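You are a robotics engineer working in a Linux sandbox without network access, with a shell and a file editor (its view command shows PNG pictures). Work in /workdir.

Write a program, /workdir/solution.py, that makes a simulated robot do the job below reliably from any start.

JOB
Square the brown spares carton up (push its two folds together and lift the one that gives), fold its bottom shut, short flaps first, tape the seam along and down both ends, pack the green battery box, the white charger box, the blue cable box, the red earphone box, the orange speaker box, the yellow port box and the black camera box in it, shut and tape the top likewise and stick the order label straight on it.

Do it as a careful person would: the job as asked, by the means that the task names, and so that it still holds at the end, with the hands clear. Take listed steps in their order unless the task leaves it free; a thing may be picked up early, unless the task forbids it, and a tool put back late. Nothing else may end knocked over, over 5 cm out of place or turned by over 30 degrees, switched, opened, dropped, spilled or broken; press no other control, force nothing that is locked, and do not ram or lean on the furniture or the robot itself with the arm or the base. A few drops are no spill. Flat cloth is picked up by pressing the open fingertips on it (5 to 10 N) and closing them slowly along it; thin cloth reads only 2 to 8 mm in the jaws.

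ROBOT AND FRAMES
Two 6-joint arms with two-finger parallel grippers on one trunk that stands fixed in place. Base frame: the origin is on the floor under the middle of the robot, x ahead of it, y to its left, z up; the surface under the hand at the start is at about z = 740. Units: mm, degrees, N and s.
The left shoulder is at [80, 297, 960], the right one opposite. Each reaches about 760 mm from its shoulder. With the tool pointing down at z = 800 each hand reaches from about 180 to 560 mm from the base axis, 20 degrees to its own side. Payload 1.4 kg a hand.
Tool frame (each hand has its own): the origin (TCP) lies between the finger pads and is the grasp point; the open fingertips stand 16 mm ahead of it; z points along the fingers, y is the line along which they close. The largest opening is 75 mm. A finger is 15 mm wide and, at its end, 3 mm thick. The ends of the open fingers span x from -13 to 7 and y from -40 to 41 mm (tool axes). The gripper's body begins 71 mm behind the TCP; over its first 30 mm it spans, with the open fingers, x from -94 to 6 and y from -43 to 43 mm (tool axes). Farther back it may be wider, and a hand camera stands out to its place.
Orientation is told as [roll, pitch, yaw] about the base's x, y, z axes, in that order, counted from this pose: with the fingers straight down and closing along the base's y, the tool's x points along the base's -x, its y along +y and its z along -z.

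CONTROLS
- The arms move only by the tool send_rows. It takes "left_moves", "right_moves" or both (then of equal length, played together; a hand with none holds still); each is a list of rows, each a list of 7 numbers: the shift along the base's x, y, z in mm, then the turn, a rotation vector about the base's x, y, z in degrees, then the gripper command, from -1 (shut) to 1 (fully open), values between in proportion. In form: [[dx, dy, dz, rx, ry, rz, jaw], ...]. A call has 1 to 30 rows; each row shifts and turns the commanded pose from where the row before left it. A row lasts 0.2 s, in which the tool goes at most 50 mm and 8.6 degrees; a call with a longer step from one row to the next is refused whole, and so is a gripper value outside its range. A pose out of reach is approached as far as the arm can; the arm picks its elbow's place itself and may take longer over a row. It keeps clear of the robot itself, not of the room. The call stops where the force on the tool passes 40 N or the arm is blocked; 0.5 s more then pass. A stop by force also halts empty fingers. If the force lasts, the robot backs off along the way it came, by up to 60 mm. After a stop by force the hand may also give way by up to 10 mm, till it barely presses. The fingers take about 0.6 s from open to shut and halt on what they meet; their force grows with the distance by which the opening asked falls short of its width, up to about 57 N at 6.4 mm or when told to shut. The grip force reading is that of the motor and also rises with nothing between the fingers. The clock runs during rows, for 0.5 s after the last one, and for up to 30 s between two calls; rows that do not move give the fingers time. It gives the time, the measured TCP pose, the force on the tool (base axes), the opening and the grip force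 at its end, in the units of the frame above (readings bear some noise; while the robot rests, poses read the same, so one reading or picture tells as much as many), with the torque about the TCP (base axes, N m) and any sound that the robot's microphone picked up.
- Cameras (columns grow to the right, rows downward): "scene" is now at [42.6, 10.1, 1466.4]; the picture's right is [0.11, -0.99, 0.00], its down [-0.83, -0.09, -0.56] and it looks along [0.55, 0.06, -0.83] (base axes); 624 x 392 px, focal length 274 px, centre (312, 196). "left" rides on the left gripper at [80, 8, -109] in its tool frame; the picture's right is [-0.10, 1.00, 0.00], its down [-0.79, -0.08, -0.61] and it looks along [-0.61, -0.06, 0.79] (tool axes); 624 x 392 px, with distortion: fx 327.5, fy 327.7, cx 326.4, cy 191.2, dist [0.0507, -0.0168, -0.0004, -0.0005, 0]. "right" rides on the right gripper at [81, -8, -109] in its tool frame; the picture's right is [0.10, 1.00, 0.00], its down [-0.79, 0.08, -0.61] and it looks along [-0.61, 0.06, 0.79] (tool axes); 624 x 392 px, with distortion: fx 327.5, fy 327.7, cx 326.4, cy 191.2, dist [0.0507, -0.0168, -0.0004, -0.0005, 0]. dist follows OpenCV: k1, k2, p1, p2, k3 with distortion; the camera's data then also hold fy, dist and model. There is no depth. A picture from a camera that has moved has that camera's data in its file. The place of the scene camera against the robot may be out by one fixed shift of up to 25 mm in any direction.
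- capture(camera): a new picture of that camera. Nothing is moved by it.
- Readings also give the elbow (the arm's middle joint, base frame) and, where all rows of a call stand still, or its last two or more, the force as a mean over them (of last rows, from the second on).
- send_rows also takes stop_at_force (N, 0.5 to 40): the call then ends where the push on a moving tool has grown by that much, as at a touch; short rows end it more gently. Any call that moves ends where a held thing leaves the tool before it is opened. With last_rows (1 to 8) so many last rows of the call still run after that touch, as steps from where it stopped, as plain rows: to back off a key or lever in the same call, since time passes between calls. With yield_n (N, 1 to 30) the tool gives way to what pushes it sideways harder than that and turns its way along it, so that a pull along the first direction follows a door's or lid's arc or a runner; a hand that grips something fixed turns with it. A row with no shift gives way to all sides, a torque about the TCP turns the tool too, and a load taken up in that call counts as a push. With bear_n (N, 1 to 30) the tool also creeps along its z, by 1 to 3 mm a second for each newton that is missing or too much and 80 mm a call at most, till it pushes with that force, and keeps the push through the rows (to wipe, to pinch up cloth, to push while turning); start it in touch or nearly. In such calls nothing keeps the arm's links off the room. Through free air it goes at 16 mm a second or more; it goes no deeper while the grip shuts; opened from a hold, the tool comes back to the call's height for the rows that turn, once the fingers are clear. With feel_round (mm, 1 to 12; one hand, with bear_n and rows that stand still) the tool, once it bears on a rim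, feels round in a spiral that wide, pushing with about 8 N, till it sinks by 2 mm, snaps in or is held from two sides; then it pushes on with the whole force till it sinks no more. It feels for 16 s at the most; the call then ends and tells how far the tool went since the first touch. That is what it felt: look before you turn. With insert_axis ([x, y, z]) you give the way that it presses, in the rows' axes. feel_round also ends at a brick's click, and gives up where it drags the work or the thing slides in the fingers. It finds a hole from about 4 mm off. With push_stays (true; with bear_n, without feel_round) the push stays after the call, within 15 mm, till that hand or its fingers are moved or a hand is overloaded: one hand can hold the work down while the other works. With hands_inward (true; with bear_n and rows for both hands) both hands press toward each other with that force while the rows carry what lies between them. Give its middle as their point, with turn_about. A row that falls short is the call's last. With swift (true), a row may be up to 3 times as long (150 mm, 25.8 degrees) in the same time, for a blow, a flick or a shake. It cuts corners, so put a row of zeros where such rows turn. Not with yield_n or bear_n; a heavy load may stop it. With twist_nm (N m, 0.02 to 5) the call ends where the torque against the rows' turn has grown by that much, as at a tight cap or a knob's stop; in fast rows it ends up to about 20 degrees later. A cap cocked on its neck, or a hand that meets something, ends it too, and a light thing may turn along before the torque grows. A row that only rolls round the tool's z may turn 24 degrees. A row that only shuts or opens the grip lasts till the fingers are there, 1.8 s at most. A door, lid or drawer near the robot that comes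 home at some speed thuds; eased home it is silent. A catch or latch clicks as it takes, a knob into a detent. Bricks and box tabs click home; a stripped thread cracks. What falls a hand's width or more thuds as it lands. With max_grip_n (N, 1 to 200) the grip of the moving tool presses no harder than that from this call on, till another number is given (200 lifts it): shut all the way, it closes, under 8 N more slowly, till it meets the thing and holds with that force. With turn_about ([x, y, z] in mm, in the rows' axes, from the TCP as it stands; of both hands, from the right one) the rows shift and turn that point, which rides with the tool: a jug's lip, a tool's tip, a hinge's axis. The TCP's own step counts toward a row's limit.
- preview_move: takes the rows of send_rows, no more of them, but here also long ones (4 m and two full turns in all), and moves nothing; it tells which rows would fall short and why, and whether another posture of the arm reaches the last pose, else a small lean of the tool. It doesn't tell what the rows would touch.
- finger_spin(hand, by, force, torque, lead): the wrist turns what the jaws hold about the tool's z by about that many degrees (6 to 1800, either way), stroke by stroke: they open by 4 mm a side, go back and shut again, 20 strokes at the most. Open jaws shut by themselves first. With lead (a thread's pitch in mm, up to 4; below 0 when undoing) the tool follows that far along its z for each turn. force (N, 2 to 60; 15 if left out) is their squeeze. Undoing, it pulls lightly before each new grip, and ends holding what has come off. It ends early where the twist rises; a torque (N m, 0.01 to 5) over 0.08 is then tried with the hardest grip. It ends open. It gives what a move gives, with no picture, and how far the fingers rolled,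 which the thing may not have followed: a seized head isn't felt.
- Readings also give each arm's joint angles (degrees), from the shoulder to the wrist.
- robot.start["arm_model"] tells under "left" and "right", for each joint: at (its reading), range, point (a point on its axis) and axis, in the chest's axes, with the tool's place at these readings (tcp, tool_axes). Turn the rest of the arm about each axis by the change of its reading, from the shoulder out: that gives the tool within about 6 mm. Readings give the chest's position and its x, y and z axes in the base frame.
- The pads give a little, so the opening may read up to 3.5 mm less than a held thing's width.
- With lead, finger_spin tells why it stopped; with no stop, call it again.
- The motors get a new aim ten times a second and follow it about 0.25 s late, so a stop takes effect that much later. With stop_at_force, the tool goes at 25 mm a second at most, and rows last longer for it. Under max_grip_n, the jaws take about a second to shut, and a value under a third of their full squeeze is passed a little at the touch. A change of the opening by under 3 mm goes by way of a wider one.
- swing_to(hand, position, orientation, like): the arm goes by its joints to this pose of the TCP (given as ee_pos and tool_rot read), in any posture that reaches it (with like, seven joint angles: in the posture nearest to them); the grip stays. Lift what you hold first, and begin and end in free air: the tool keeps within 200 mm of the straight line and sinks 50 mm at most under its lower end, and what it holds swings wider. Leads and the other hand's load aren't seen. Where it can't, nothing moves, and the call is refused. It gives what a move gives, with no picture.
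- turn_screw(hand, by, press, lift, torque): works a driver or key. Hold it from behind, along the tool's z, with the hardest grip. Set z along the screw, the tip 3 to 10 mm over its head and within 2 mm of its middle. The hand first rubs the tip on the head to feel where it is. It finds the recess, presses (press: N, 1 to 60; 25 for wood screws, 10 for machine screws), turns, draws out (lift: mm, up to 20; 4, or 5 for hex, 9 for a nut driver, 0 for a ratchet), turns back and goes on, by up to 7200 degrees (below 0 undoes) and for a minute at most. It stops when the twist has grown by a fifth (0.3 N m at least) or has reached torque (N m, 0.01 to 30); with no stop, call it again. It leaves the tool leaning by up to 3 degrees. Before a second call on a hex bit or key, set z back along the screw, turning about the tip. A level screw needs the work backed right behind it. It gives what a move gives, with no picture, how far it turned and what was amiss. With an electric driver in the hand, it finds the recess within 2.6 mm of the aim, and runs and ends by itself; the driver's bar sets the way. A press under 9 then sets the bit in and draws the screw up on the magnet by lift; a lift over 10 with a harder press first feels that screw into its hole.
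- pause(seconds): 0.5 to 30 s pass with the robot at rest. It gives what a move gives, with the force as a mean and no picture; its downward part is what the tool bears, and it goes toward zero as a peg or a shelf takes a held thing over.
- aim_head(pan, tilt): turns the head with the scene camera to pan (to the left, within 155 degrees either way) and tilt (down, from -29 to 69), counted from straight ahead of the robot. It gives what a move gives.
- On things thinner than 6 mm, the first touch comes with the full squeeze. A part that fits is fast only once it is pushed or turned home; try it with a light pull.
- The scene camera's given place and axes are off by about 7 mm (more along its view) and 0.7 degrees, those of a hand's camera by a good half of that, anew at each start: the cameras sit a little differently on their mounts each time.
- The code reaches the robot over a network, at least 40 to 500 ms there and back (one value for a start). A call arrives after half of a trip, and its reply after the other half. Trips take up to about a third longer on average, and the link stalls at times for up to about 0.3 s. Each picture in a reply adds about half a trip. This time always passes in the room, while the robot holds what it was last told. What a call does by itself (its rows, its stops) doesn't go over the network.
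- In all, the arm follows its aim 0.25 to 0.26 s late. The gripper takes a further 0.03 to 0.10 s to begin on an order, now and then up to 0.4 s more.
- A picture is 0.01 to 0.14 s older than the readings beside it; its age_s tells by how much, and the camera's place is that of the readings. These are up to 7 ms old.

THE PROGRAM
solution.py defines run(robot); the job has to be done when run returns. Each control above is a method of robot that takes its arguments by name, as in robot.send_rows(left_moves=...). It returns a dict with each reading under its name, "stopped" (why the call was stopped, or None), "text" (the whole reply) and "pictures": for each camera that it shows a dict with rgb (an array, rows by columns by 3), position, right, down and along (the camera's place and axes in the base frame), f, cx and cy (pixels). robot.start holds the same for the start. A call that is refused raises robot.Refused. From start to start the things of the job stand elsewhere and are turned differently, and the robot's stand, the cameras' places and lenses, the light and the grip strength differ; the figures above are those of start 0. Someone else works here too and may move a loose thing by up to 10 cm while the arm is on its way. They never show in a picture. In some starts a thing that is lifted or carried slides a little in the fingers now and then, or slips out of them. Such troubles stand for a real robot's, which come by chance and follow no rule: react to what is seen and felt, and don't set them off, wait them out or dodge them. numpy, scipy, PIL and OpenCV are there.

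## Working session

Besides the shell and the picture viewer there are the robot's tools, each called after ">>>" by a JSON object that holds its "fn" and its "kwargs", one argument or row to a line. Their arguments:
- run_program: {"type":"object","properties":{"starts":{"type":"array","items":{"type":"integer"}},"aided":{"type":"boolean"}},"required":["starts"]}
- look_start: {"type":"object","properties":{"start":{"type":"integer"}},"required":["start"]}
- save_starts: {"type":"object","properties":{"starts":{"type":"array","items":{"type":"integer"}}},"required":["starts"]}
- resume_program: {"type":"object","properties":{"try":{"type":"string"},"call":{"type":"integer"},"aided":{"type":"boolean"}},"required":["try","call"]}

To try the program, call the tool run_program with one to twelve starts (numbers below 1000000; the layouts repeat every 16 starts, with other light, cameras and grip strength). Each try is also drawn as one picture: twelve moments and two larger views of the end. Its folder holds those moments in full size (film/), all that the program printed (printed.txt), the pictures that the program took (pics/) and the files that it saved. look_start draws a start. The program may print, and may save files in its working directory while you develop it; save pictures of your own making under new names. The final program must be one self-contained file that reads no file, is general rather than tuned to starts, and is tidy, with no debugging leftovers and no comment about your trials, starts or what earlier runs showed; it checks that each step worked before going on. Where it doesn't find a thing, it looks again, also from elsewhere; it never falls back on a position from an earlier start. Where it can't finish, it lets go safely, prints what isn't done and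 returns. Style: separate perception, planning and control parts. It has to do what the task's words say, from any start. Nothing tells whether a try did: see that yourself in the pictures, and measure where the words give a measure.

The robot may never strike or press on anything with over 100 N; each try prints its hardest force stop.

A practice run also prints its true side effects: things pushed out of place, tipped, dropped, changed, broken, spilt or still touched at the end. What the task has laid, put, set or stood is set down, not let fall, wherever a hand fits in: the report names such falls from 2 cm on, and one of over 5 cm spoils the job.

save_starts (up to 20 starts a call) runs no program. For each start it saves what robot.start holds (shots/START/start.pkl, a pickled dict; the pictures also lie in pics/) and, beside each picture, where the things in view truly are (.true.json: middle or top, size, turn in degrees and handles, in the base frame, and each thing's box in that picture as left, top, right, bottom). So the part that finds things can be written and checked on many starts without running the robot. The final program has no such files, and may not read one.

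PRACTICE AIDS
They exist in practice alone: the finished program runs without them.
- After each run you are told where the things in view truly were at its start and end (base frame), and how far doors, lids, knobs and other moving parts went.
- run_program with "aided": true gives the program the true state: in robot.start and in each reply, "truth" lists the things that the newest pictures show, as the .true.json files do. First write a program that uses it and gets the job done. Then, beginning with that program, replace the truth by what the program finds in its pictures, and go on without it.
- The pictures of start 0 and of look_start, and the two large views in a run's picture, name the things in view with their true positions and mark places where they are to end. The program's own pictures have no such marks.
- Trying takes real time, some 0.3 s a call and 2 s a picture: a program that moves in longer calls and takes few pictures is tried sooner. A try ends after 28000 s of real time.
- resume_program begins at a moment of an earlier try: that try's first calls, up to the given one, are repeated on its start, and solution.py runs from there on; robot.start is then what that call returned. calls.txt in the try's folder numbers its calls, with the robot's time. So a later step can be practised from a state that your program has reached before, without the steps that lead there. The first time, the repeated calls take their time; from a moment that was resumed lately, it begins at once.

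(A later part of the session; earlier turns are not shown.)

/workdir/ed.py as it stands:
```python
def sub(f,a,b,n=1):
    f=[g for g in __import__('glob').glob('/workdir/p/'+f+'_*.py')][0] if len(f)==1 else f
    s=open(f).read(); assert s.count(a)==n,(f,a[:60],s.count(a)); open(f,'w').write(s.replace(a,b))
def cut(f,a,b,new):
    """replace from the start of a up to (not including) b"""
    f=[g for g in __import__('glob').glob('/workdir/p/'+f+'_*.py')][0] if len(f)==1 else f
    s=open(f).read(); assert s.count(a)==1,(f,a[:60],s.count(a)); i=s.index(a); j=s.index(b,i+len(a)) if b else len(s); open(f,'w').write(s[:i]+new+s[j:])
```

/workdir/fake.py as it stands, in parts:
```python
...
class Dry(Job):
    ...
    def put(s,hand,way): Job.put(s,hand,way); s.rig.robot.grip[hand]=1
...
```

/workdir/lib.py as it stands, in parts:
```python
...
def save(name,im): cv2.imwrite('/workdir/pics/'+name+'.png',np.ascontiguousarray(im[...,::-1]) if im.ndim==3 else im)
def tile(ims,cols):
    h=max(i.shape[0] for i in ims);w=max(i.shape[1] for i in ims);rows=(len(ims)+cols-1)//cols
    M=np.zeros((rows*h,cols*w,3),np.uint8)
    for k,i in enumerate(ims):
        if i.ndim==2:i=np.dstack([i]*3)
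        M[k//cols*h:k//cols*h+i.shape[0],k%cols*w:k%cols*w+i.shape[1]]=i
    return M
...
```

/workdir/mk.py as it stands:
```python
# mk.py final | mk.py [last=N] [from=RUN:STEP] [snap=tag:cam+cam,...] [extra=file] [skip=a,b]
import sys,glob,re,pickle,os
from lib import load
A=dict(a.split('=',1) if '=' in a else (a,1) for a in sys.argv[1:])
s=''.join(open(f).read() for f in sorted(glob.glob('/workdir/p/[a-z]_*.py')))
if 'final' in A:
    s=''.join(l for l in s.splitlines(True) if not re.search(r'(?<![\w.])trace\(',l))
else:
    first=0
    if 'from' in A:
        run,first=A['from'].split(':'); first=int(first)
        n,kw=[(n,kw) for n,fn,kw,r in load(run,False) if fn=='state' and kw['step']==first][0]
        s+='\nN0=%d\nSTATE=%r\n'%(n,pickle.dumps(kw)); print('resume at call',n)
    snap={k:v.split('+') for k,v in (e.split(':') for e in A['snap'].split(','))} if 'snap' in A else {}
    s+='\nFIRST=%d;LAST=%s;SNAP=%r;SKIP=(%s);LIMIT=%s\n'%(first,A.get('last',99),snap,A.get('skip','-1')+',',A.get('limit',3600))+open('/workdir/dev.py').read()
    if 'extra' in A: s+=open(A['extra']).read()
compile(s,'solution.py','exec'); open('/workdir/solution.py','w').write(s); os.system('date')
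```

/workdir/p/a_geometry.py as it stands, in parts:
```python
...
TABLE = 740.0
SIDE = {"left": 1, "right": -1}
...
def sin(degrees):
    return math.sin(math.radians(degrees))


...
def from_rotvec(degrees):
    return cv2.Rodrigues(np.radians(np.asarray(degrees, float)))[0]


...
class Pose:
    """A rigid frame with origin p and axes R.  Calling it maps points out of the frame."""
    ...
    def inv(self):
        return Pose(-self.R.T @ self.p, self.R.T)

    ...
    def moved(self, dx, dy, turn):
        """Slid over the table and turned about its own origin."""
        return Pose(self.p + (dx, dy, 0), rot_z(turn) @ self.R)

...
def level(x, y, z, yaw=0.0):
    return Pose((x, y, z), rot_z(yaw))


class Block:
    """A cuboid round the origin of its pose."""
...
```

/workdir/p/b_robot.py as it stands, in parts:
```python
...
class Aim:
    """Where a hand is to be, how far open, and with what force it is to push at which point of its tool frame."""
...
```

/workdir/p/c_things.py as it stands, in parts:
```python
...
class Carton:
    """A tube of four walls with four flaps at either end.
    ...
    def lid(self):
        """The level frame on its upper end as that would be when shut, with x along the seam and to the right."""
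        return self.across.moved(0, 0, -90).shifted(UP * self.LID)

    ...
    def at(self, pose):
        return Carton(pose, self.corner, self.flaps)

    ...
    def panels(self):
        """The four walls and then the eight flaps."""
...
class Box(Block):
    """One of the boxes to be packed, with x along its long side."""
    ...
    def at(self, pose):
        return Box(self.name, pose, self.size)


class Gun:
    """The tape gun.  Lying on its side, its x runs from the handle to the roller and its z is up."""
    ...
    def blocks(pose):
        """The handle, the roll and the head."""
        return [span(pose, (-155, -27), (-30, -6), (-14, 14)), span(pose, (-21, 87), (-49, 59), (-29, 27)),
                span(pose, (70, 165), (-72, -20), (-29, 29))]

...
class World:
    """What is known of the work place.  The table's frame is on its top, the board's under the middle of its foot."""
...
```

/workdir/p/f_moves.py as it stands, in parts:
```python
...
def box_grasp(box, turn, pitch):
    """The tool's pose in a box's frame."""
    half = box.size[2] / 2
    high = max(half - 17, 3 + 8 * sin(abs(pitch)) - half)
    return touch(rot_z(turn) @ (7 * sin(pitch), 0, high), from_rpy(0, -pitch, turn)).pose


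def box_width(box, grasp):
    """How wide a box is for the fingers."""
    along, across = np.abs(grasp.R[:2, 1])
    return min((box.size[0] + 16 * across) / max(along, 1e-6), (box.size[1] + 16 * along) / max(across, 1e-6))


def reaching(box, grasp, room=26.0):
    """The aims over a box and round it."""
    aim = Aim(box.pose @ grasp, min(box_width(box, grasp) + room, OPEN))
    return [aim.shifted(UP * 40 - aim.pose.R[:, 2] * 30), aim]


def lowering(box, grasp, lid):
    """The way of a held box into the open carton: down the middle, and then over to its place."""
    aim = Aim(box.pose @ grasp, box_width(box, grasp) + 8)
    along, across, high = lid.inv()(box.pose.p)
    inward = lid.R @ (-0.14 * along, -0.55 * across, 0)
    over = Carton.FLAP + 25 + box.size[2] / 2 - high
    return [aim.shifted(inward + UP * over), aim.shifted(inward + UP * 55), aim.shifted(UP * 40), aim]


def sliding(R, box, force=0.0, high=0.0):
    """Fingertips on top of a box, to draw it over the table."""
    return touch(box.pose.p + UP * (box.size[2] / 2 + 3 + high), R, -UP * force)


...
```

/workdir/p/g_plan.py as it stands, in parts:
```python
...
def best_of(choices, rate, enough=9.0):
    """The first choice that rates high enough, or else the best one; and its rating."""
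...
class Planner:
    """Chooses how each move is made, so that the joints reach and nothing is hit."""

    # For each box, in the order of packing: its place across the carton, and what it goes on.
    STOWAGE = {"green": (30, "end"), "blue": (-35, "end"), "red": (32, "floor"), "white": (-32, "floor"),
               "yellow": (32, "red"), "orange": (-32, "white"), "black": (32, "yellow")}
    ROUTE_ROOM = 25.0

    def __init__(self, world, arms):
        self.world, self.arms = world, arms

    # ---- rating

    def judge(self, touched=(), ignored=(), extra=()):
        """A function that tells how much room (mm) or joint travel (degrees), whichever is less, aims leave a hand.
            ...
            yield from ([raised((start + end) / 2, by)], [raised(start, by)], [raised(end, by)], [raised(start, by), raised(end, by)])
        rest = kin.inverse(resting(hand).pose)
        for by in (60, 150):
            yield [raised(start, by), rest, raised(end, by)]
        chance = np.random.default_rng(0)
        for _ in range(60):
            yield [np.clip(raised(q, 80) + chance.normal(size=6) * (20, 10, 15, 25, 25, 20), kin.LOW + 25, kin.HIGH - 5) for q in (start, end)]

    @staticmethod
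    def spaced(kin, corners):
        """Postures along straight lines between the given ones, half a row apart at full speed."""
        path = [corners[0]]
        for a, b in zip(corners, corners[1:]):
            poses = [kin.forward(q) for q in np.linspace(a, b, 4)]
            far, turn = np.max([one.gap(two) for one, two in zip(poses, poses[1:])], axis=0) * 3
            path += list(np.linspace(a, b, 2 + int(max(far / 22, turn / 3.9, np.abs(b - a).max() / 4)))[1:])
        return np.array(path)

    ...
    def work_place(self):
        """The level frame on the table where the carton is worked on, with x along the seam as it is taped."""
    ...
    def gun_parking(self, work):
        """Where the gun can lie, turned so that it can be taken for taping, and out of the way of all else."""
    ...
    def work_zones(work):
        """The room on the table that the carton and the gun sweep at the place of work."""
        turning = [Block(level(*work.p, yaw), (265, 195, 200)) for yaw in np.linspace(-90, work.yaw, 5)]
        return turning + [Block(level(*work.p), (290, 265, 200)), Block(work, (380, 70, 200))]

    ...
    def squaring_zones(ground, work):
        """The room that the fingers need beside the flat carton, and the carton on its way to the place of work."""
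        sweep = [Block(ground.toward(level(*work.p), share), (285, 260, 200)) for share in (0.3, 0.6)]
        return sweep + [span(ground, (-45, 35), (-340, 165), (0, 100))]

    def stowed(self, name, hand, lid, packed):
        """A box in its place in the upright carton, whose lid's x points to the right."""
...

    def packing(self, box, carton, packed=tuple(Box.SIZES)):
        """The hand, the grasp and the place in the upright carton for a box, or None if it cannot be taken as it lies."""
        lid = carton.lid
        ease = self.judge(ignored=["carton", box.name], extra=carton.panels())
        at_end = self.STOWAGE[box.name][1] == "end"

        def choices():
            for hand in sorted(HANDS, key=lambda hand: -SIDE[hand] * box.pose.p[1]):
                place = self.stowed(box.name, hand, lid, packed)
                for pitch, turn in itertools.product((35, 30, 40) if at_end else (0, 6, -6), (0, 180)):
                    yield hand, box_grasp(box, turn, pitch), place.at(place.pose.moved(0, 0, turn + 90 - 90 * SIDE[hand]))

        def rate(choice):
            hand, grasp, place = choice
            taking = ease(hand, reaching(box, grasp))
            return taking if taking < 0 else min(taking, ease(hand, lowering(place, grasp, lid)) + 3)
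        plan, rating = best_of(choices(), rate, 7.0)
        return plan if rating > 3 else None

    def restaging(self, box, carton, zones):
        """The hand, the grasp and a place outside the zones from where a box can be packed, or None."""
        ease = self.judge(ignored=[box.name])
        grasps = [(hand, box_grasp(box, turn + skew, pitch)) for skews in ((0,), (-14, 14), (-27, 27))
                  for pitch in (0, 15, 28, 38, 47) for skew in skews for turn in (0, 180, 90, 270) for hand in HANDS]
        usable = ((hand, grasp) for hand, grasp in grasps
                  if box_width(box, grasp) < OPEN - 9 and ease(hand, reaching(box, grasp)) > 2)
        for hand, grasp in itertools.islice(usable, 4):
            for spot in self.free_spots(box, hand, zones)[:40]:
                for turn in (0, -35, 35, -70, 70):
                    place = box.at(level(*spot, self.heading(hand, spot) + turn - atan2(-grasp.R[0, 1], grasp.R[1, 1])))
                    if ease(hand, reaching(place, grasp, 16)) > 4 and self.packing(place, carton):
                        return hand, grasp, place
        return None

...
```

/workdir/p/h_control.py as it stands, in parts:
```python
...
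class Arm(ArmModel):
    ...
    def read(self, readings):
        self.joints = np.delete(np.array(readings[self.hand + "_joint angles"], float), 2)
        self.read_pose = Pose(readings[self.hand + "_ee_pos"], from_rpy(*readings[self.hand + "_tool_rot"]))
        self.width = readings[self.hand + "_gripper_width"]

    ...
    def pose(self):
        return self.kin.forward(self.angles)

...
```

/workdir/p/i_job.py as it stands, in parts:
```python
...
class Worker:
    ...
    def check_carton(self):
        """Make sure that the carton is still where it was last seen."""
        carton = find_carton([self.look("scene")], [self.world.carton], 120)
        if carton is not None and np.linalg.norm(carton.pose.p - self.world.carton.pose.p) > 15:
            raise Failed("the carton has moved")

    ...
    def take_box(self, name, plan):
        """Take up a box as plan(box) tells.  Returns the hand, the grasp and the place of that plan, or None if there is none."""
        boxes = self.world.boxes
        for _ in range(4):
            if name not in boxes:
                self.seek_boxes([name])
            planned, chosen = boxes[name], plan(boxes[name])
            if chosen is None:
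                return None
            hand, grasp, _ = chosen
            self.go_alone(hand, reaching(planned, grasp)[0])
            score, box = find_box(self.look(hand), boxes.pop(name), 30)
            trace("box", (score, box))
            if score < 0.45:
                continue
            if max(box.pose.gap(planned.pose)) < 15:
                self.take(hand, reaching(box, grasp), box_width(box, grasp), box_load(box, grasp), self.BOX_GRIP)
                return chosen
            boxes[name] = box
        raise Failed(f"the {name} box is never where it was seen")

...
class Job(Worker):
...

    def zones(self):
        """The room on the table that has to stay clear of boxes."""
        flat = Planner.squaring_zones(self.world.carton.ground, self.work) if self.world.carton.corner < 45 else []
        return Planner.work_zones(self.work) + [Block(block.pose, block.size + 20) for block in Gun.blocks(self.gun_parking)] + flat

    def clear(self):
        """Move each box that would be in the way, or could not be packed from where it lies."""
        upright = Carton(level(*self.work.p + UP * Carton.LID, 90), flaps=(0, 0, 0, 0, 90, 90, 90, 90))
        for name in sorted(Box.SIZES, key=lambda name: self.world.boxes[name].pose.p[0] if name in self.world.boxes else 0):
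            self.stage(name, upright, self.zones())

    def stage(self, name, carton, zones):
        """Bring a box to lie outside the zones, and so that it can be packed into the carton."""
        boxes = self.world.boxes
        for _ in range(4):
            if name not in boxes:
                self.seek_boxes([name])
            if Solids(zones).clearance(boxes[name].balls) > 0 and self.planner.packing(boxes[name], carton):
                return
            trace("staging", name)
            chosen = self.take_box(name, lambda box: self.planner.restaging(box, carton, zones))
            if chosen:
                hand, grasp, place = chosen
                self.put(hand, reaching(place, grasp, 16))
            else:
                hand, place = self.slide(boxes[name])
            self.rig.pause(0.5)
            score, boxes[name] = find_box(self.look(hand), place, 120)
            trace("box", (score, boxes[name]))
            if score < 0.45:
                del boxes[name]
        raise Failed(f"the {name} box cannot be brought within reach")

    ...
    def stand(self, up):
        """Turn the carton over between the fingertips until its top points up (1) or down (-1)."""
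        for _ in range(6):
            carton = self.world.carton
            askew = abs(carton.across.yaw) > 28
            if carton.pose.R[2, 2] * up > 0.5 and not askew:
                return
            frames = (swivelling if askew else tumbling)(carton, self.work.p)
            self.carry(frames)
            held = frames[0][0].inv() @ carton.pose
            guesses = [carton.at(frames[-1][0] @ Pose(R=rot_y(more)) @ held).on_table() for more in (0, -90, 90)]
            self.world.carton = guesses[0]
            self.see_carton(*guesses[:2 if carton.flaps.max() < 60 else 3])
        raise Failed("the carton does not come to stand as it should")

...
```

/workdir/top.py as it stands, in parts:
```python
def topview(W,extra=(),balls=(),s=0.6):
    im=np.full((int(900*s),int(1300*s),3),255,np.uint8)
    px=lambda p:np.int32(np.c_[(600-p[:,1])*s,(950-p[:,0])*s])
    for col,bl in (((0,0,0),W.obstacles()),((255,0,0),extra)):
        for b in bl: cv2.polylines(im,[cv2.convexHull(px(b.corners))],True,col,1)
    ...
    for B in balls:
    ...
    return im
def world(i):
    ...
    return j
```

```bash
cd /workdir; cat > c7.py <<'EOF'
__name__='x'; exec(open('fake.py').read()); exec(open('top.py').read())
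ims=[]
for i in range(16):
    j=world(i); P=j.planner; W=j.world
    with contextlib.redirect_stdout(io.StringIO()): w=P.work_place(); g=P.gun_parking(w)
    im=topview(W,P.work_zones(w)[-2:]+Gun.blocks(g),s=.42)[40:340,40:520].copy()
    for y in (300,-300): cv2.circle(im,(int((600-y)*.42)-40,int(890*.42)-40),int(500*.42),(0,200,0))
    cv2.putText(im,str(i),(5,20),0,.7,(0,0,255),2); ims.append(im)
save('o',tile(ims,4))
EOF
OMP_NUM_THREADS=1 timeout 200 python3 c7.py
```

```text
(no output)
```

View /workdir/pics/o.png

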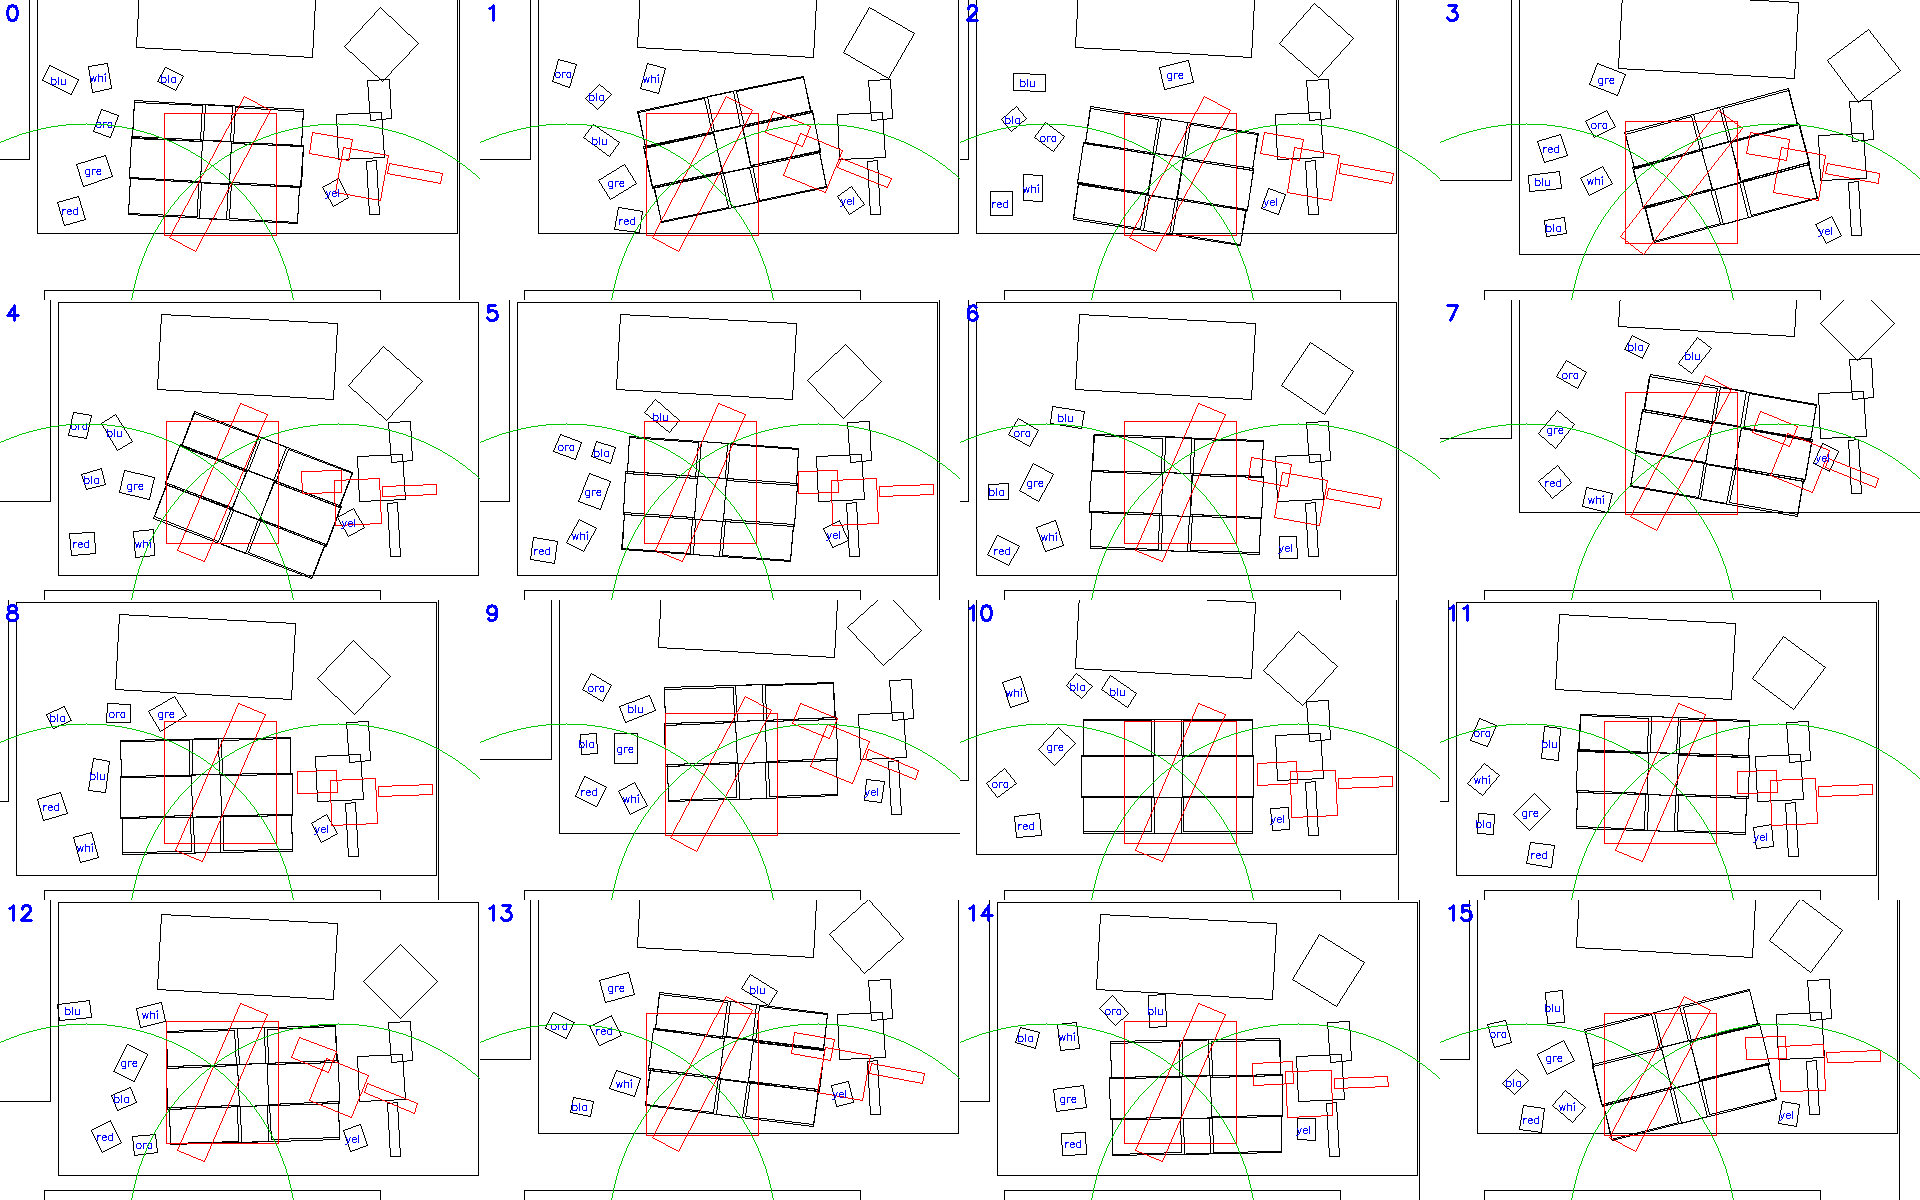

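```bash
cd /workdir; cat > /tmp/e.py <<'EOF'
from ed import *
cut('f','def lowering(box','def sliding','''def lowering(first, last, box, grasp, lid):
    """The way of a held box into the open carton: down the middle, and then over to its place.

    The hand leans toward the robot, by the first angle over the flaps and by the last one at the place.
    """
    along, across, high = lid.inv()(box.pose.p)
    over = Carton.FLAP + 20 + box.size[2] / 2 - high
    way = []
    for inward, up, lean in ((1, over, first), (1, 0.6 * over, 0.65 * first), (0.7, 50, max(last, 0.3 * first)), (0, 36, last), (0, 0, last)):
        shift = lid.R @ (-0.14 * along * inward, (0.5 * lean - 0.8 * across) * inward, up + box.size[1] / 2 * sin(lean))
        way.append(Aim(Pose(box.pose.p + shift, from_rotvec(lid.R[:, 0] * lean) @ box.pose.R) @ grasp, box_width(box, grasp) + 8))
    return way


''')
EOF
PYTHONPATH=. python3 /tmp/e.py
cat > c6.py <<'EOF'
__name__='x'; exec(open('fake.py').read()); exec(open('top.py').read())
j=world(8); P=j.planner; W=j.world; W.boxes={}
P.STOWAGE={"yellow":(-20,"end"),"green": (30, "end"), "blue": (-31, "end"), "red": (34, "floor"), "white": (-28, "floor"), "black": (34, "red"), "orange": (-28, "white")}
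for x,y in ((340,-20),(370,-20),(395,-20),(395,-70),(445,-20),(445,-70)):
  up=Carton(level(x,y,740+Carton.LID, 90), flaps=(0, 0, 0, 0, 90, 90, 90, 90)); lid=up.lid
  e=P.judge(ignored=['carton'],extra=up.panels()[:8]); out=[]
  for n in P.STOWAGE:
    h='right' if n=='yellow' else 'left'
    place=P.stowed(n,h,lid,tuple(Box.SIZES)); pl=place.at(place.pose.moved(0,0,90-90*SIDE[h]))
    c,r=best_of(itertools.product((0,6,12),(35,30,40) if P.STOWAGE[n][1]=='end' else (0,6,-6),(12,22,32)),lambda c:e(h,lowering(c[2],c[0],pl,box_grasp(pl,0,c[1]),lid)),4.5)
    out.append('%s%s %d'%(n[:3],c,r))
  print(x,y,*out)
EOF
OMP_NUM_THREADS=1 timeout 100 python3 c6.py
```

```text
340 -20 yel(0, 35, 12) 14 gre(6, 30, 12) 4 blu(0, 35, 12) 5 red(12, 0, 12) 5 whi(0, 0, 12) 5 bla(6, 0, 12) 7 ora(0, 0, 12) 6
370 -20 yel(0, 35, 12) 15 gre(6, 30, 12) 4 blu(0, 35, 12) 4 red(12, 0, 22) 10 whi(0, 0, 22) 4 bla(6, 0, 22) 9 ora(0, 0, 22) 6
395 -20 yel(0, 35, 12) 15 gre(6, 30, 12) 4 blu(0, 35, 12) 4 red(12, 0, 22) 10 whi(0, 0, 22) 5 bla(6, 0, 22) 9 ora(0, 0, 22) 6
395 -70 yel(0, 35, 12) 15 gre(6, 30, 12) 4 blu(0, 35, 12) 4 red(12, 0, 32) 6 whi(0, 0, 32) 5 bla(12, 6, 22) 4 ora(0, 0, 32) 5
445 -20 yel(0, 35, 12) 14 gre(6, 30, 12) 4 blu(0, 35, 12) 4 red(12, 0, 32) 8 whi(0, 0, 32) 5 bla(12, 0, 32) 6 ora(0, 0, 32) 6
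445 -70 yel(0, 35, 12) 15 gre(12, 35, 22) 9 blu(0, 35, 12) 5 red(0, 0, 12) -111 whi(0, 6, 32) 0 bla(0, 0, 12) -111 ora(6, 6, 32) -1
```

```bash
cd /workdir; cat > /tmp/e.py <<'EOF'
from ed import *
cut('g','    STOWAGE = {','    ROUTE_ROOM','''    STOWAGE = {"green": (30, "end"), "blue": (-31, "end"), "yellow": (-10, "end"), "red": (34, "floor"), "white": (-28, "floor"),
               "black": (34, "red"), "orange": (-28, "white")}
''')
cut('g','    def packing(self','    def restaging','''    def packing(self, box, carton, packed=tuple(Box.SIZES)):
        """The hand, the grasp, the place in the upright carton and the way there for a box; None if it cannot be taken as it lies."""
        lid = carton.lid
        ease = self.judge(ignored=["carton", box.name], extra=Carton(carton.pose).panels()[:8])
        pitches = (35, 30, 40) if self.STOWAGE[box.name][1] == "end" else (0, 6, -6)
        hand = "right" if box.name == "yellow" else "left"
        stowed = self.stowed(box.name, hand, lid, packed)

        def choices():
            for pitch, turn in itertools.product(pitches, (0, 180)):
                grasp, place = box_grasp(box, turn, pitch), stowed.at(stowed.pose.moved(0, 0, turn + 90 - 90 * SIDE[hand]))
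                if ease(hand, reaching(box, grasp)) > 3:
                    for last, first in itertools.product((0, 6, 12), (12, 22, 32)):
                        yield hand, grasp, place, lowering(first, last, place, grasp, lid)
        plan, rating = best_of(choices(), lambda plan: ease(hand, plan[3]), 3.5)
        return plan if rating > -3 else None

''')
sub('g','''                        return hand, grasp, place
''','''                        return hand, grasp, place, reaching(place, grasp, 16)
''')
sub('g','''    @staticmethod
    def lids(work)''','''    def open_carton(self):
        """The carton as it is to stand for packing: near the table's edge, where the hands reach down into it."""
        x = max(370, self.world.table.p[0] - World.TABLE_SIZE[0] / 2 + 95)
        return Carton(level(x, -20, TABLE + Carton.LID, 90), flaps=(0, 0, 0, 0, 90, 90, 90, 90))

    @staticmethod
    def lids(work)''')
sub('i','hand, grasp, _ = chosen','hand, grasp, *_ = chosen')
sub('i','''Returns the hand, the grasp and the place of that plan, or None if there is none.''','''Returns that plan, or None if there is none.''')
sub('i','''                hand, grasp, place = chosen
                self.put(hand, reaching(place, grasp, 16))''','''                hand, _, place, way = chosen
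                self.put(hand, way)''')
sub('i','''        hand, grasp, place = chosen
        self.check_carton()
        self.put(hand, lowering(place, grasp, carton.lid))''','''        hand, _, place, way = chosen
        self.check_carton()
        self.put(hand, way)''')
cut('i','        upright = Carton(level','        for name in sorted','')
sub('i','self.stage(name, upright, self.zones())','self.stage(name, self.planner.open_carton(), self.zones())')
cut('i','    def zones(self)','    def clear','''    def zones(self):
        """The room on the table that has to stay clear of boxes."""
        zones = Planner.work_zones(self.work) + [Block(self.planner.open_carton().pose, (265, 200, 200))]
        zones += [Block(block.pose, block.size + 20) for block in Gun.blocks(self.gun_parking)]
        return zones + (Planner.squaring_zones(self.world.carton.ground, self.work) if self.world.carton.corner < 45 else [])

''')
sub('i','''            frames = (swivelling if askew else tumbling)(carton, self.work.p)
''','''            goal = self.planner.open_carton().pose if up > 0 and carton.pose.R[2, 2] > -0.5 else self.work
            frames = (swivelling if askew else tumbling)(carton, goal.p)
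''')
EOF
PYTHONPATH=. python3 /tmp/e.py; export OMP_NUM_THREADS=1; time timeout 550 python3 fake.py all 'staging|sliding|WARN' 2>&1 | cut -c1-130 | awk '{printf "%s | ",$0} /END/{print ""}' | sed 's/[0-9]*:[0-9]* [0-9]*s //g' | cut -c1-600
```

```text
staging yellow | staging blue | staging black | staging white | choose left sliding ([0,1,0,1,0,0,0,0,-1]) 12 | staging white | choose left sliding ([0,1,0,1,0,0,0,0,-1]) 30 | staging white | 0:2 Stopped, as the white box can be neither taken nor drawn nearer.  | 0:2 END 56 calls 11 pics cpu 1 | 
staging red | staging yellow | staging green | staging blue | staging black | staging white | staging orange | choose left sliding ([0,1,0,1,0,0,0,0,-1]) 9 | staging orange | 1:2 Stopped, as the orange box can be neither taken nor drawn nearer.  | 1:2 END 81 calls 15 pics cpu 1 | 
staging yellow | staging black | staging blue | staging green | choose right sliding ([0,-1,1,-1,0,0,0,-1,-1]) 16 | staging green | choose right sliding ([0,1,0,1,0,0,0,0,-1]) 24 | staging green | 2:2 Stopped, as the green box can be neither taken nor drawn nearer.  | 2:2 END 56 calls 11 pics cpu 0 | 
staging yellow | staging blue | staging white | staging orange | staging green | choose left sliding ([0,1,1,1,0,0,0,1,-1]) 19 | 3:3 Stopped, as the hands have no room at the carton's folds.  | 3:3 END 62 calls 11 pics cpu 0 | 
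staging white | staging yellow | staging green | WARN limit -6 left [-2,69,26,94,52,-29] | 4:3 Stopped, as a move of the left hand leads out of its reach.  | 4:3 END 54 calls 8 pics cpu 0 | 
staging yellow | staging green | staging blue | WARN arms 7 | WARN arms 9 | 5:11 Stopped, as the left hand finds no clear way to [ 251. -283.  824.].  | 5:11 END 148 calls 45 pics cpu 1 | 
staging yellow | staging blue | WARN arms 7 | WARN arms 9 | WARN arms 10 | WARN arms 10 | 6:22 END 282 calls 81 pics cpu 3 | 
staging white | staging yellow | staging green | staging orange | staging blue | choose right sliding ([0,1,1,1,0,0,0,1,-1]) 12 | staging blue | 7:2 Stopped, as the blue box can be neither taken nor drawn nearer.  | 7:2 END 61 calls 11 pics cpu 1 | 
staging yellow | staging blue | staging green | staging orange | WARN arms 7 | WARN arms 9 | staging yellow | WARN limit -2 left body | WARN limit -2 left body | WARN arms 10 | WARN arms 10 | 8:22 END 311 calls 87 pics cpu 3 | 
staging white | staging yellow | staging green | staging orange | choose left sliding ([0,1,0,1,0,0,0,0,-1]) 19 | staging orange | 9:2 Stopped, as the orange box can be neither taken nor drawn nearer.  | 9:2 END 51 calls 9 pics cpu 0 | 
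staging yellow | staging white | staging blue | 10:2 Stopped, as the blue box can be neither taken nor drawn nearer.  | 10:2 END 36 calls 5 pics cpu 0 | 
staging yellow | 11:3 Stopped, as the hands have no room at the carton's folds.  | 11:3 END 26 calls 3 pics cpu 0 | 
staging orange | staging yellow | staging white | staging blue | WARN arms 7 | WARN arms 9 | WARN arms 10 | WARN arms 10 | 12:22 END 302 calls 85 pics cpu 3 | 
staging yellow | staging white | staging blue | 13:2 Stopped, as the blue box can be neither taken nor drawn nearer.  | 13:2 END 36 calls 5 pics cpu 1 | 
staging yellow | staging blue | staging orange | WARN arms 7 | WARN arms 9 | staging yellow | WARN arms 10 | WARN arms 10 | 14:22 END 299 calls 85 pics cpu 3 | 
staging white | 15:3 Stopped, as the hands have no room at the carton's folds.  | 15:3 END 26 calls 3 pics cpu 0 | 
real	0m14.313s
user	0m25.243s
sys	0m0.093s
```

```bash
cd /workdir; python3 mk.py
```

```text
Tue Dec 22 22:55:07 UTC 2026
```

>>> {"fn": "run_program", "kwargs": {
  "starts": [6,12],
  "aided": true
}}

```text
start 6: the program ran to its end; ended at 89 s after 62 calls; force stops 0; side effects: none; picture: runs/036_start6/film.png
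truly, at the start (base frame, mm): brown spares carton middle [395.0, 74.0, 742.0], turned -92.0 degrees; green battery box middle [420.0, 323.0, 749.0], turned 61.0 degrees; brown spares carton inside top [351.0, 76.0, 828.0], turned -92.0 degrees; white charger box middle [292.0, 290.0, 757.0], turned -71.0 degrees; blue cable box middle [575.0, 249.0, 752.0], turned 171.0 degrees; red earphone box middle [258.0, 402.0, 754.0], turned -28.0 degrees; orange speaker box middle [539.0, 353.0, 753.0], turned -30.0 degrees; yellow port box middle [265.0, -277.0, 750.0], turned -89.0 degrees; black camera box middle [398.0, 413.0, 751.0], turned 1.0 degrees; order label middle [645.0, -331.0, 815.0], turned -124.0 degrees; brown spares carton back bottom flap middle [295.0, -92.0, 752.0], turned to 0.0 degrees (shut 90.0, open 0.0); brown spares carton front bottom flap middle [301.0, 78.0, 742.0], turned to 0.0 degrees (shut 90.0, open 0.0); brown spares carton back wall middle [388.0, -96.0, 752.0], turned to 178.0 degrees (shut 90.0, open 0.0); brown spares carton left bottom flap middle [307.0, 113.0, 749.0], turned to 0.0 degrees (shut 90.0, open 0.0); brown spares carton left wall middle [397.0, 109.0, 749.0], turned to 2.0 degrees (shut 90.0, open 0.0); brown spares carton back top flap middle [482.0, -99.0, 752.0], turned to 0.0 degrees (shut 90.0, open 0.0)
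truly, at the end (base frame, mm): brown spares carton middle [395.0, 74.0, 742.0], turned -92.0 degrees; green battery box middle [420.0, 323.0, 749.0], turned 61.0 degrees; brown spares carton inside top [351.0, 76.0, 828.0], turned -92.0 degrees; white charger box middle [292.0, 290.0, 757.0], turned -71.0 degrees; blue cable box middle [575.0, 249.0, 752.0], turned 171.0 degrees; red earphone box middle [258.0, 402.0, 754.0], turned -28.0 degrees; orange speaker box middle [539.0, 353.0, 753.0], turned -30.0 degrees; yellow port box middle [265.0, -277.0, 750.0], turned -89.0 degrees; black camera box middle [398.0, 413.0, 751.0], turned 1.0 degrees; order label middle [645.0, -331.0, 815.0], turned -124.0 degrees; red tape gun middle [399.0, -308.0, 769.0], turned 5.0 degrees; brown spares carton left bottom flap middle [307.0, 113.0, 749.0], turned to 0.0 degrees (shut 90.0, open 0.0); brown spares carton right bottom flap middle [297.0, -127.0, 745.0], turned to -0.0 degrees (shut 90.0, open 0.0); brown spares carton back bottom flap middle [295.0, -92.0, 752.0], turned to 0.0 degrees (shut 90.0, open 0.0); brown spares carton left wall middle [397.0, 109.0, 749.0], turned to 2.0 degrees (shut 90.0, open 0.0); brown spares carton back wall middle [388.0, -96.0, 752.0], turned to 178.0 degrees (shut 90.0, open 0.0)
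truly, parts that move: brown spares carton back bottom flap turns from 90 (shut) to 0 (open) degrees: 0 at the start, 0 to 0 on the way, 0 at the end; brown spares carton front bottom flap turns from 90 (shut) to 0 (open) degrees: 0 at the start, 0 to 0 on the way, 0 at the end; brown spares carton back wall turns from 90 (shut) to 0 (open) degrees: 178 at the start, 178 to 178 on the way, 178 at the end; brown spares carton left bottom flap turns from 90 (shut) to 0 (open) degrees: 0 at the start, 0 to 0 on the way, 0 at the end; brown spares carton left wall turns from 90 (shut) to 0 (open) degrees: 2 at the start, 2 to 2 on the way, 2 at the end; brown spares carton back top flap turns from 90 (shut) to 0 (open) degrees: 0 at the start, 0 to 0 on the way, 0 at the end; brown spares carton left top flap turns from 90 (shut) to 0 (open) degrees: 0 at the start, 0 to 0 on the way, 0 at the end; brown spares carton front top flap turns from 90 (shut) to 0 (open) degrees: 0 at the start, 0 to 0 on the way, 0 at the end
#34 66s failed there is no room to lay the gun ready
#46 73s failed there is no room to lay the gun ready
#58 81s failed there is no room to lay the gun ready
Stopped, as there is no room to lay the gun ready. Not done: find the things; clear the place of work; square the carton up; stand the carton bottom up; fold the short flaps of the bottom; turn the bottom's seam to the gun; lay the tape gun ready; shut and tape the bottom; stand the carton upright; pack the green box; pack the blue box; pack the yellow box; pack the red box; pack the white box; pack the black box; pack the orange box; fold the short flaps of the top; turn the top's seam to the gun; lay the tape gun ready; shut and tape the top; stick the label on; put the tape gun back.
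#62 89s end real 72 cpu 3

start 12: the program ran to its end; ended at 156 s after 88 calls; force stops 0; side effects: none; picture: runs/036_start12/film.png
truly, at the start (base frame, mm): brown spares carton middle [411.0, -13.0, 742.0], turned -88.0 degrees; green battery box middle [467.0, 193.0, 749.0], turned -117.0 degrees; brown spares carton inside top [367.0, -15.0, 828.0], turned -88.0 degrees; white charger box middle [581.0, 145.0, 757.0], turned 12.0 degrees; blue cable box middle [591.0, 327.0, 752.0], turned -174.0 degrees; red earphone box middle [292.0, 251.0, 754.0], turned -63.0 degrees; orange speaker box middle [272.0, 159.0, 753.0], turned -174.0 degrees; yellow port box middle [288.0, -342.0, 750.0], turned -72.0 degrees; black camera box middle [381.0, 210.0, 751.0], turned -159.0 degrees; order label middle [641.0, -430.0, 815.0], turned -135.0 degrees; brown spares carton back bottom flap middle [324.0, -186.0, 752.0], turned to 0.0 degrees (shut 90.0, open 0.0); brown spares carton front bottom flap middle [318.0, -16.0, 742.0], turned to 0.0 degrees (shut 90.0, open 0.0); brown spares carton back wall middle [418.0, -183.0, 752.0], turned to 178.0 degrees (shut 90.0, open 0.0); brown spares carton left bottom flap middle [320.0, 19.0, 749.0], turned to 0.0 degrees (shut 90.0, open 0.0); brown spares carton left wall middle [410.0, 22.0, 749.0], turned to 2.0 degrees (shut 90.0, open 0.0); brown spares carton left top flap middle [500.0, 26.0, 749.0], turned to 0.0 degrees (shut 90.0, open 0.0)
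truly, at the end (base frame, mm): brown spares carton middle [411.0, -13.0, 742.0], turned -88.0 degrees; green battery box middle [467.0, 193.0, 749.0], turned -117.0 degrees; brown spares carton inside top [367.0, -15.0, 828.0], turned -88.0 degrees; white charger box middle [577.0, 147.0, 757.0], turned 15.0 degrees; blue cable box middle [591.0, 327.0, 752.0], turned -174.0 degrees; red earphone box middle [292.0, 251.0, 754.0], turned -63.0 degrees; orange speaker box middle [490.0, 303.0, 753.0], turned -87.0 degrees; black camera box middle [381.0, 210.0, 751.0], turned -159.0 degrees; order label middle [641.0, -430.0, 815.0], turned -135.0 degrees; brown spares carton left top flap middle [500.0, 26.0, 749.0], turned to 0.0 degrees (shut 90.0, open 0.0); brown spares carton front top flap middle [505.0, -9.0, 742.0], turned to 0.0 degrees (shut 90.0, open 0.0); brown spares carton left wall middle [410.0, 22.0, 749.0], turned to 2.0 degrees (shut 90.0, open 0.0); carton leaflet middle [736.0, -95.0, 873.0], turned -86.0 degrees; brown spares carton left bottom flap middle [320.0, 19.0, 749.0], turned to 0.0 degrees (shut 90.0, open 0.0); brown spares carton front bottom flap middle [318.0, -16.0, 742.0], turned to 0.0 degrees (shut 90.0, open 0.0); open hand-over box middle [510.0, 500.0, 782.0], turned 0.0 degrees
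truly, parts that move: brown spares carton back bottom flap turns from 90 (shut) to 0 (open) degrees: 0 at the start, 0 to 0 on the way, 0 at the end; brown spares carton front bottom flap turns from 90 (shut) to 0 (open) degrees: 0 at the start, 0 to 0 on the way, 0 at the end; brown spares carton back wall turns from 90 (shut) to 0 (open) degrees: 178 at the start, 178 to 178 on the way, 178 at the end; brown spares carton left bottom flap turns from 90 (shut) to 0 (open) degrees: 0 at the start, 0 to 0 on the way, 0 at the end; brown spares carton left wall turns from 90 (shut) to 0 (open) degrees: 2 at the start, 2 to 2 on the way, 2 at the end; brown spares carton left top flap turns from 90 (shut) to 0 (open) degrees: 0 at the start, 0 to 0 on the way, 0 at the end; brown spares carton back top flap turns from 90 (shut) to 0 (open) degrees: 0 at the start, 0 to 0 on the way, 0 at the end; brown spares carton front top flap turns from 90 (shut) to 0 (open) degrees: 0 at the start, 0 to 0 on the way, 0 at the end
#60 117s failed a move of the left hand leads out of its reach
#72 132s failed a move of the left hand leads out of its reach
#87 155s !! stopped in row 5 (left hand): the held thing left the tool; the commanded pose is now the measured one
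#87 155s failed stopped in row 5 (left hand): the held thing left the tool; the commanded pose is now the measured one
Stopped, as a move of the left hand leads out of its reach. Not done: clear the place of work; square the carton up; stand the carton bottom up; fold the short flaps of the bottom; turn the bottom's seam to the gun; lay the tape gun ready; shut and tape the bottom; stand the carton upright; pack the green box; pack the blue box; pack the yellow box; pack the red box; pack the white box; pack the black box; pack the orange box; fold the short flaps of the top; turn the top's seam to the gun; lay the tape gun ready; shut and tape the top; stick the label on; put the tape gun back.
#88 155s end real 118 cpu 4
```

```bash
cd /workdir; head -9 runs/036_start6/trace.txt | cut -c1-330; cut -c1-330 runs/036_start12/trace.txt
```

```text
#0 0s == 0 calibrate the arms and cameras (real 0 cpu 0)
#29 61s calibration (6 6) 0.92 gauge[-11,0,0] table[513,-36,740] [-0.5 -0.1  0.6  2.5 -0.5  1.1][3,-1,0] [-0.4 -0.6  1.3  0.2  1.3 -2.2][-4,7,1]
#29 61s == 1 find the things (real 47 cpu 2)
#32 66s gun 1 0.82 0.96 [389,-302,769]/5(e1,6,0/1)
#33 66s label 0.79 0.82 [631,-331,815]/-33(e-3,0,0/0)
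#34 66s boxes (0.76 gre408,320(e0,-3,0/-1)) (0.81 whi281,288(e0,-1,0/0)) (0.86 blu561,246(e-3,-3,0/1)) (0.85 red247,398(e1,-3,0/-1)) (0.77 ora526,348(e-1,-4,0/-4)) (0.88 yel252,-276(e-1,0,0/-1)) (0.70 bla385,407(e-1,-6,0/-2))
#34 66s work [420,-20,740] -23 9
#34 66s parking [380,-362,769] 92 -50
#34 66s failed there is no room to lay the gun ready
#0 0s == 0 calibrate the arms and cameras (real 0 cpu 0)
#29 64s calibration (6 6) 0.94 gauge[-3,7,0] table[524,-130,740] [-0.7  0.3  0.2  2.8  1.4 -6.2][5,-5,0] [-0.1 -0.3  0.4 -2.  -0.7  1.4][-5,5,2]
#29 64s == 1 find the things (real 48 cpu 2)
#32 69s gun 1 0.84 0.92 [401,-396,769]/6(e5,5,0/2)
#33 69s label 0.82 1.00 [641,-421,815]/-44(e3,2,0/1)
#34 69s boxes (0.88 gre460,196(e-4,-4,0/2)) (0.84 whi573,150(e-5,-2,0/0)) (0.87 blu579,330(e-9,-4,0/1)) (0.90 red285,252(e-4,-6,0/0)) (0.64 ora267,162(e-2,-3,0/3)) (0.84 yel287,-335(e2,-1,0/3)) (0.79 bla374,211(e-4,-5,0/0))
#34 69s work [420,-20,740] -23 9
#34 69s parking [400,-321,769] 68 8
#34 69s == 2 clear the place of work (real 54 cpu 3)
#34 69s staging orange
#36 73s box (0.87 ora265,162(e-4,-3,0/0))
#38 78s took L(miss[0,2,-3] F[-0.9 -0.5  3.7] w43.4) 44
#42 85s put L(miss[1,3,3] F[-0.3 -0.5 -0.7] w43.4)
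#46 90s box (0.92 ora483,310(e-4,1,0/1))
#46 90s staging yellow
#48 94s box (0.91 yel286,-334(e2,1,0/1))
#50 99s took R(miss[-1,-2,0] F[-0.2  0.6  0.6] w51.5) 52
#54 107s put R(miss[-2,-3,4] F[-0.   0.5 -1.4] w51.5)
#58 112s box (0.92 yel369,-546(e5,1,0/1))
#58 112s staging white
#60 117s box (0.80 whi582,146(e5,-5,0/0))
#60 117s failed a move of the left hand leads out of its reach
#68 127s carton 3 0.92 0.87 [410,-90,747] h-86 Z[1,0,0] a2 f[0,0,0,0] TRUE e[-2,1,0] r[0,0,1] a2 
#69 127s gun 1 0.84 0.92 [402,-396,769]/6(e5,5,0/1)
#70 127s boxes (0.84 whi573,149(e-5,-2,0/0))
#70 127s staging white
#72 132s box (0.81 whi584,145(e6,-6,0/0))
#72 132s failed a move of the left hand leads out of its reach
#80 142s carton 3 0.92 0.89 [410,-90,747] h-86 Z[1,0,0] a2 f[0,0,0,0] TRUE e[-2,1,0] r[0,0,1] a2 
#81 142s gun 1 0.84 0.92 [402,-396,769]/6(e5,5,0/1)
#82 142s boxes (0.84 whi573,150(e-5,-2,0/0))
#82 142s staging white
#84 148s box (0.81 whi578,151(e0,0,0/1))
#86 152s took L(miss[0,3,-2] F[-1.  -0.1  1.6] w45.7) 46
#87 155s !! stopped in row 5 (left hand): the held thing left the tool; the commanded pose is now the measured one
#87 155s failed stopped in row 5 (left hand): the held thing left the tool; the commanded pose is now the measured one
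#88 155s end real 118 cpu 4
```

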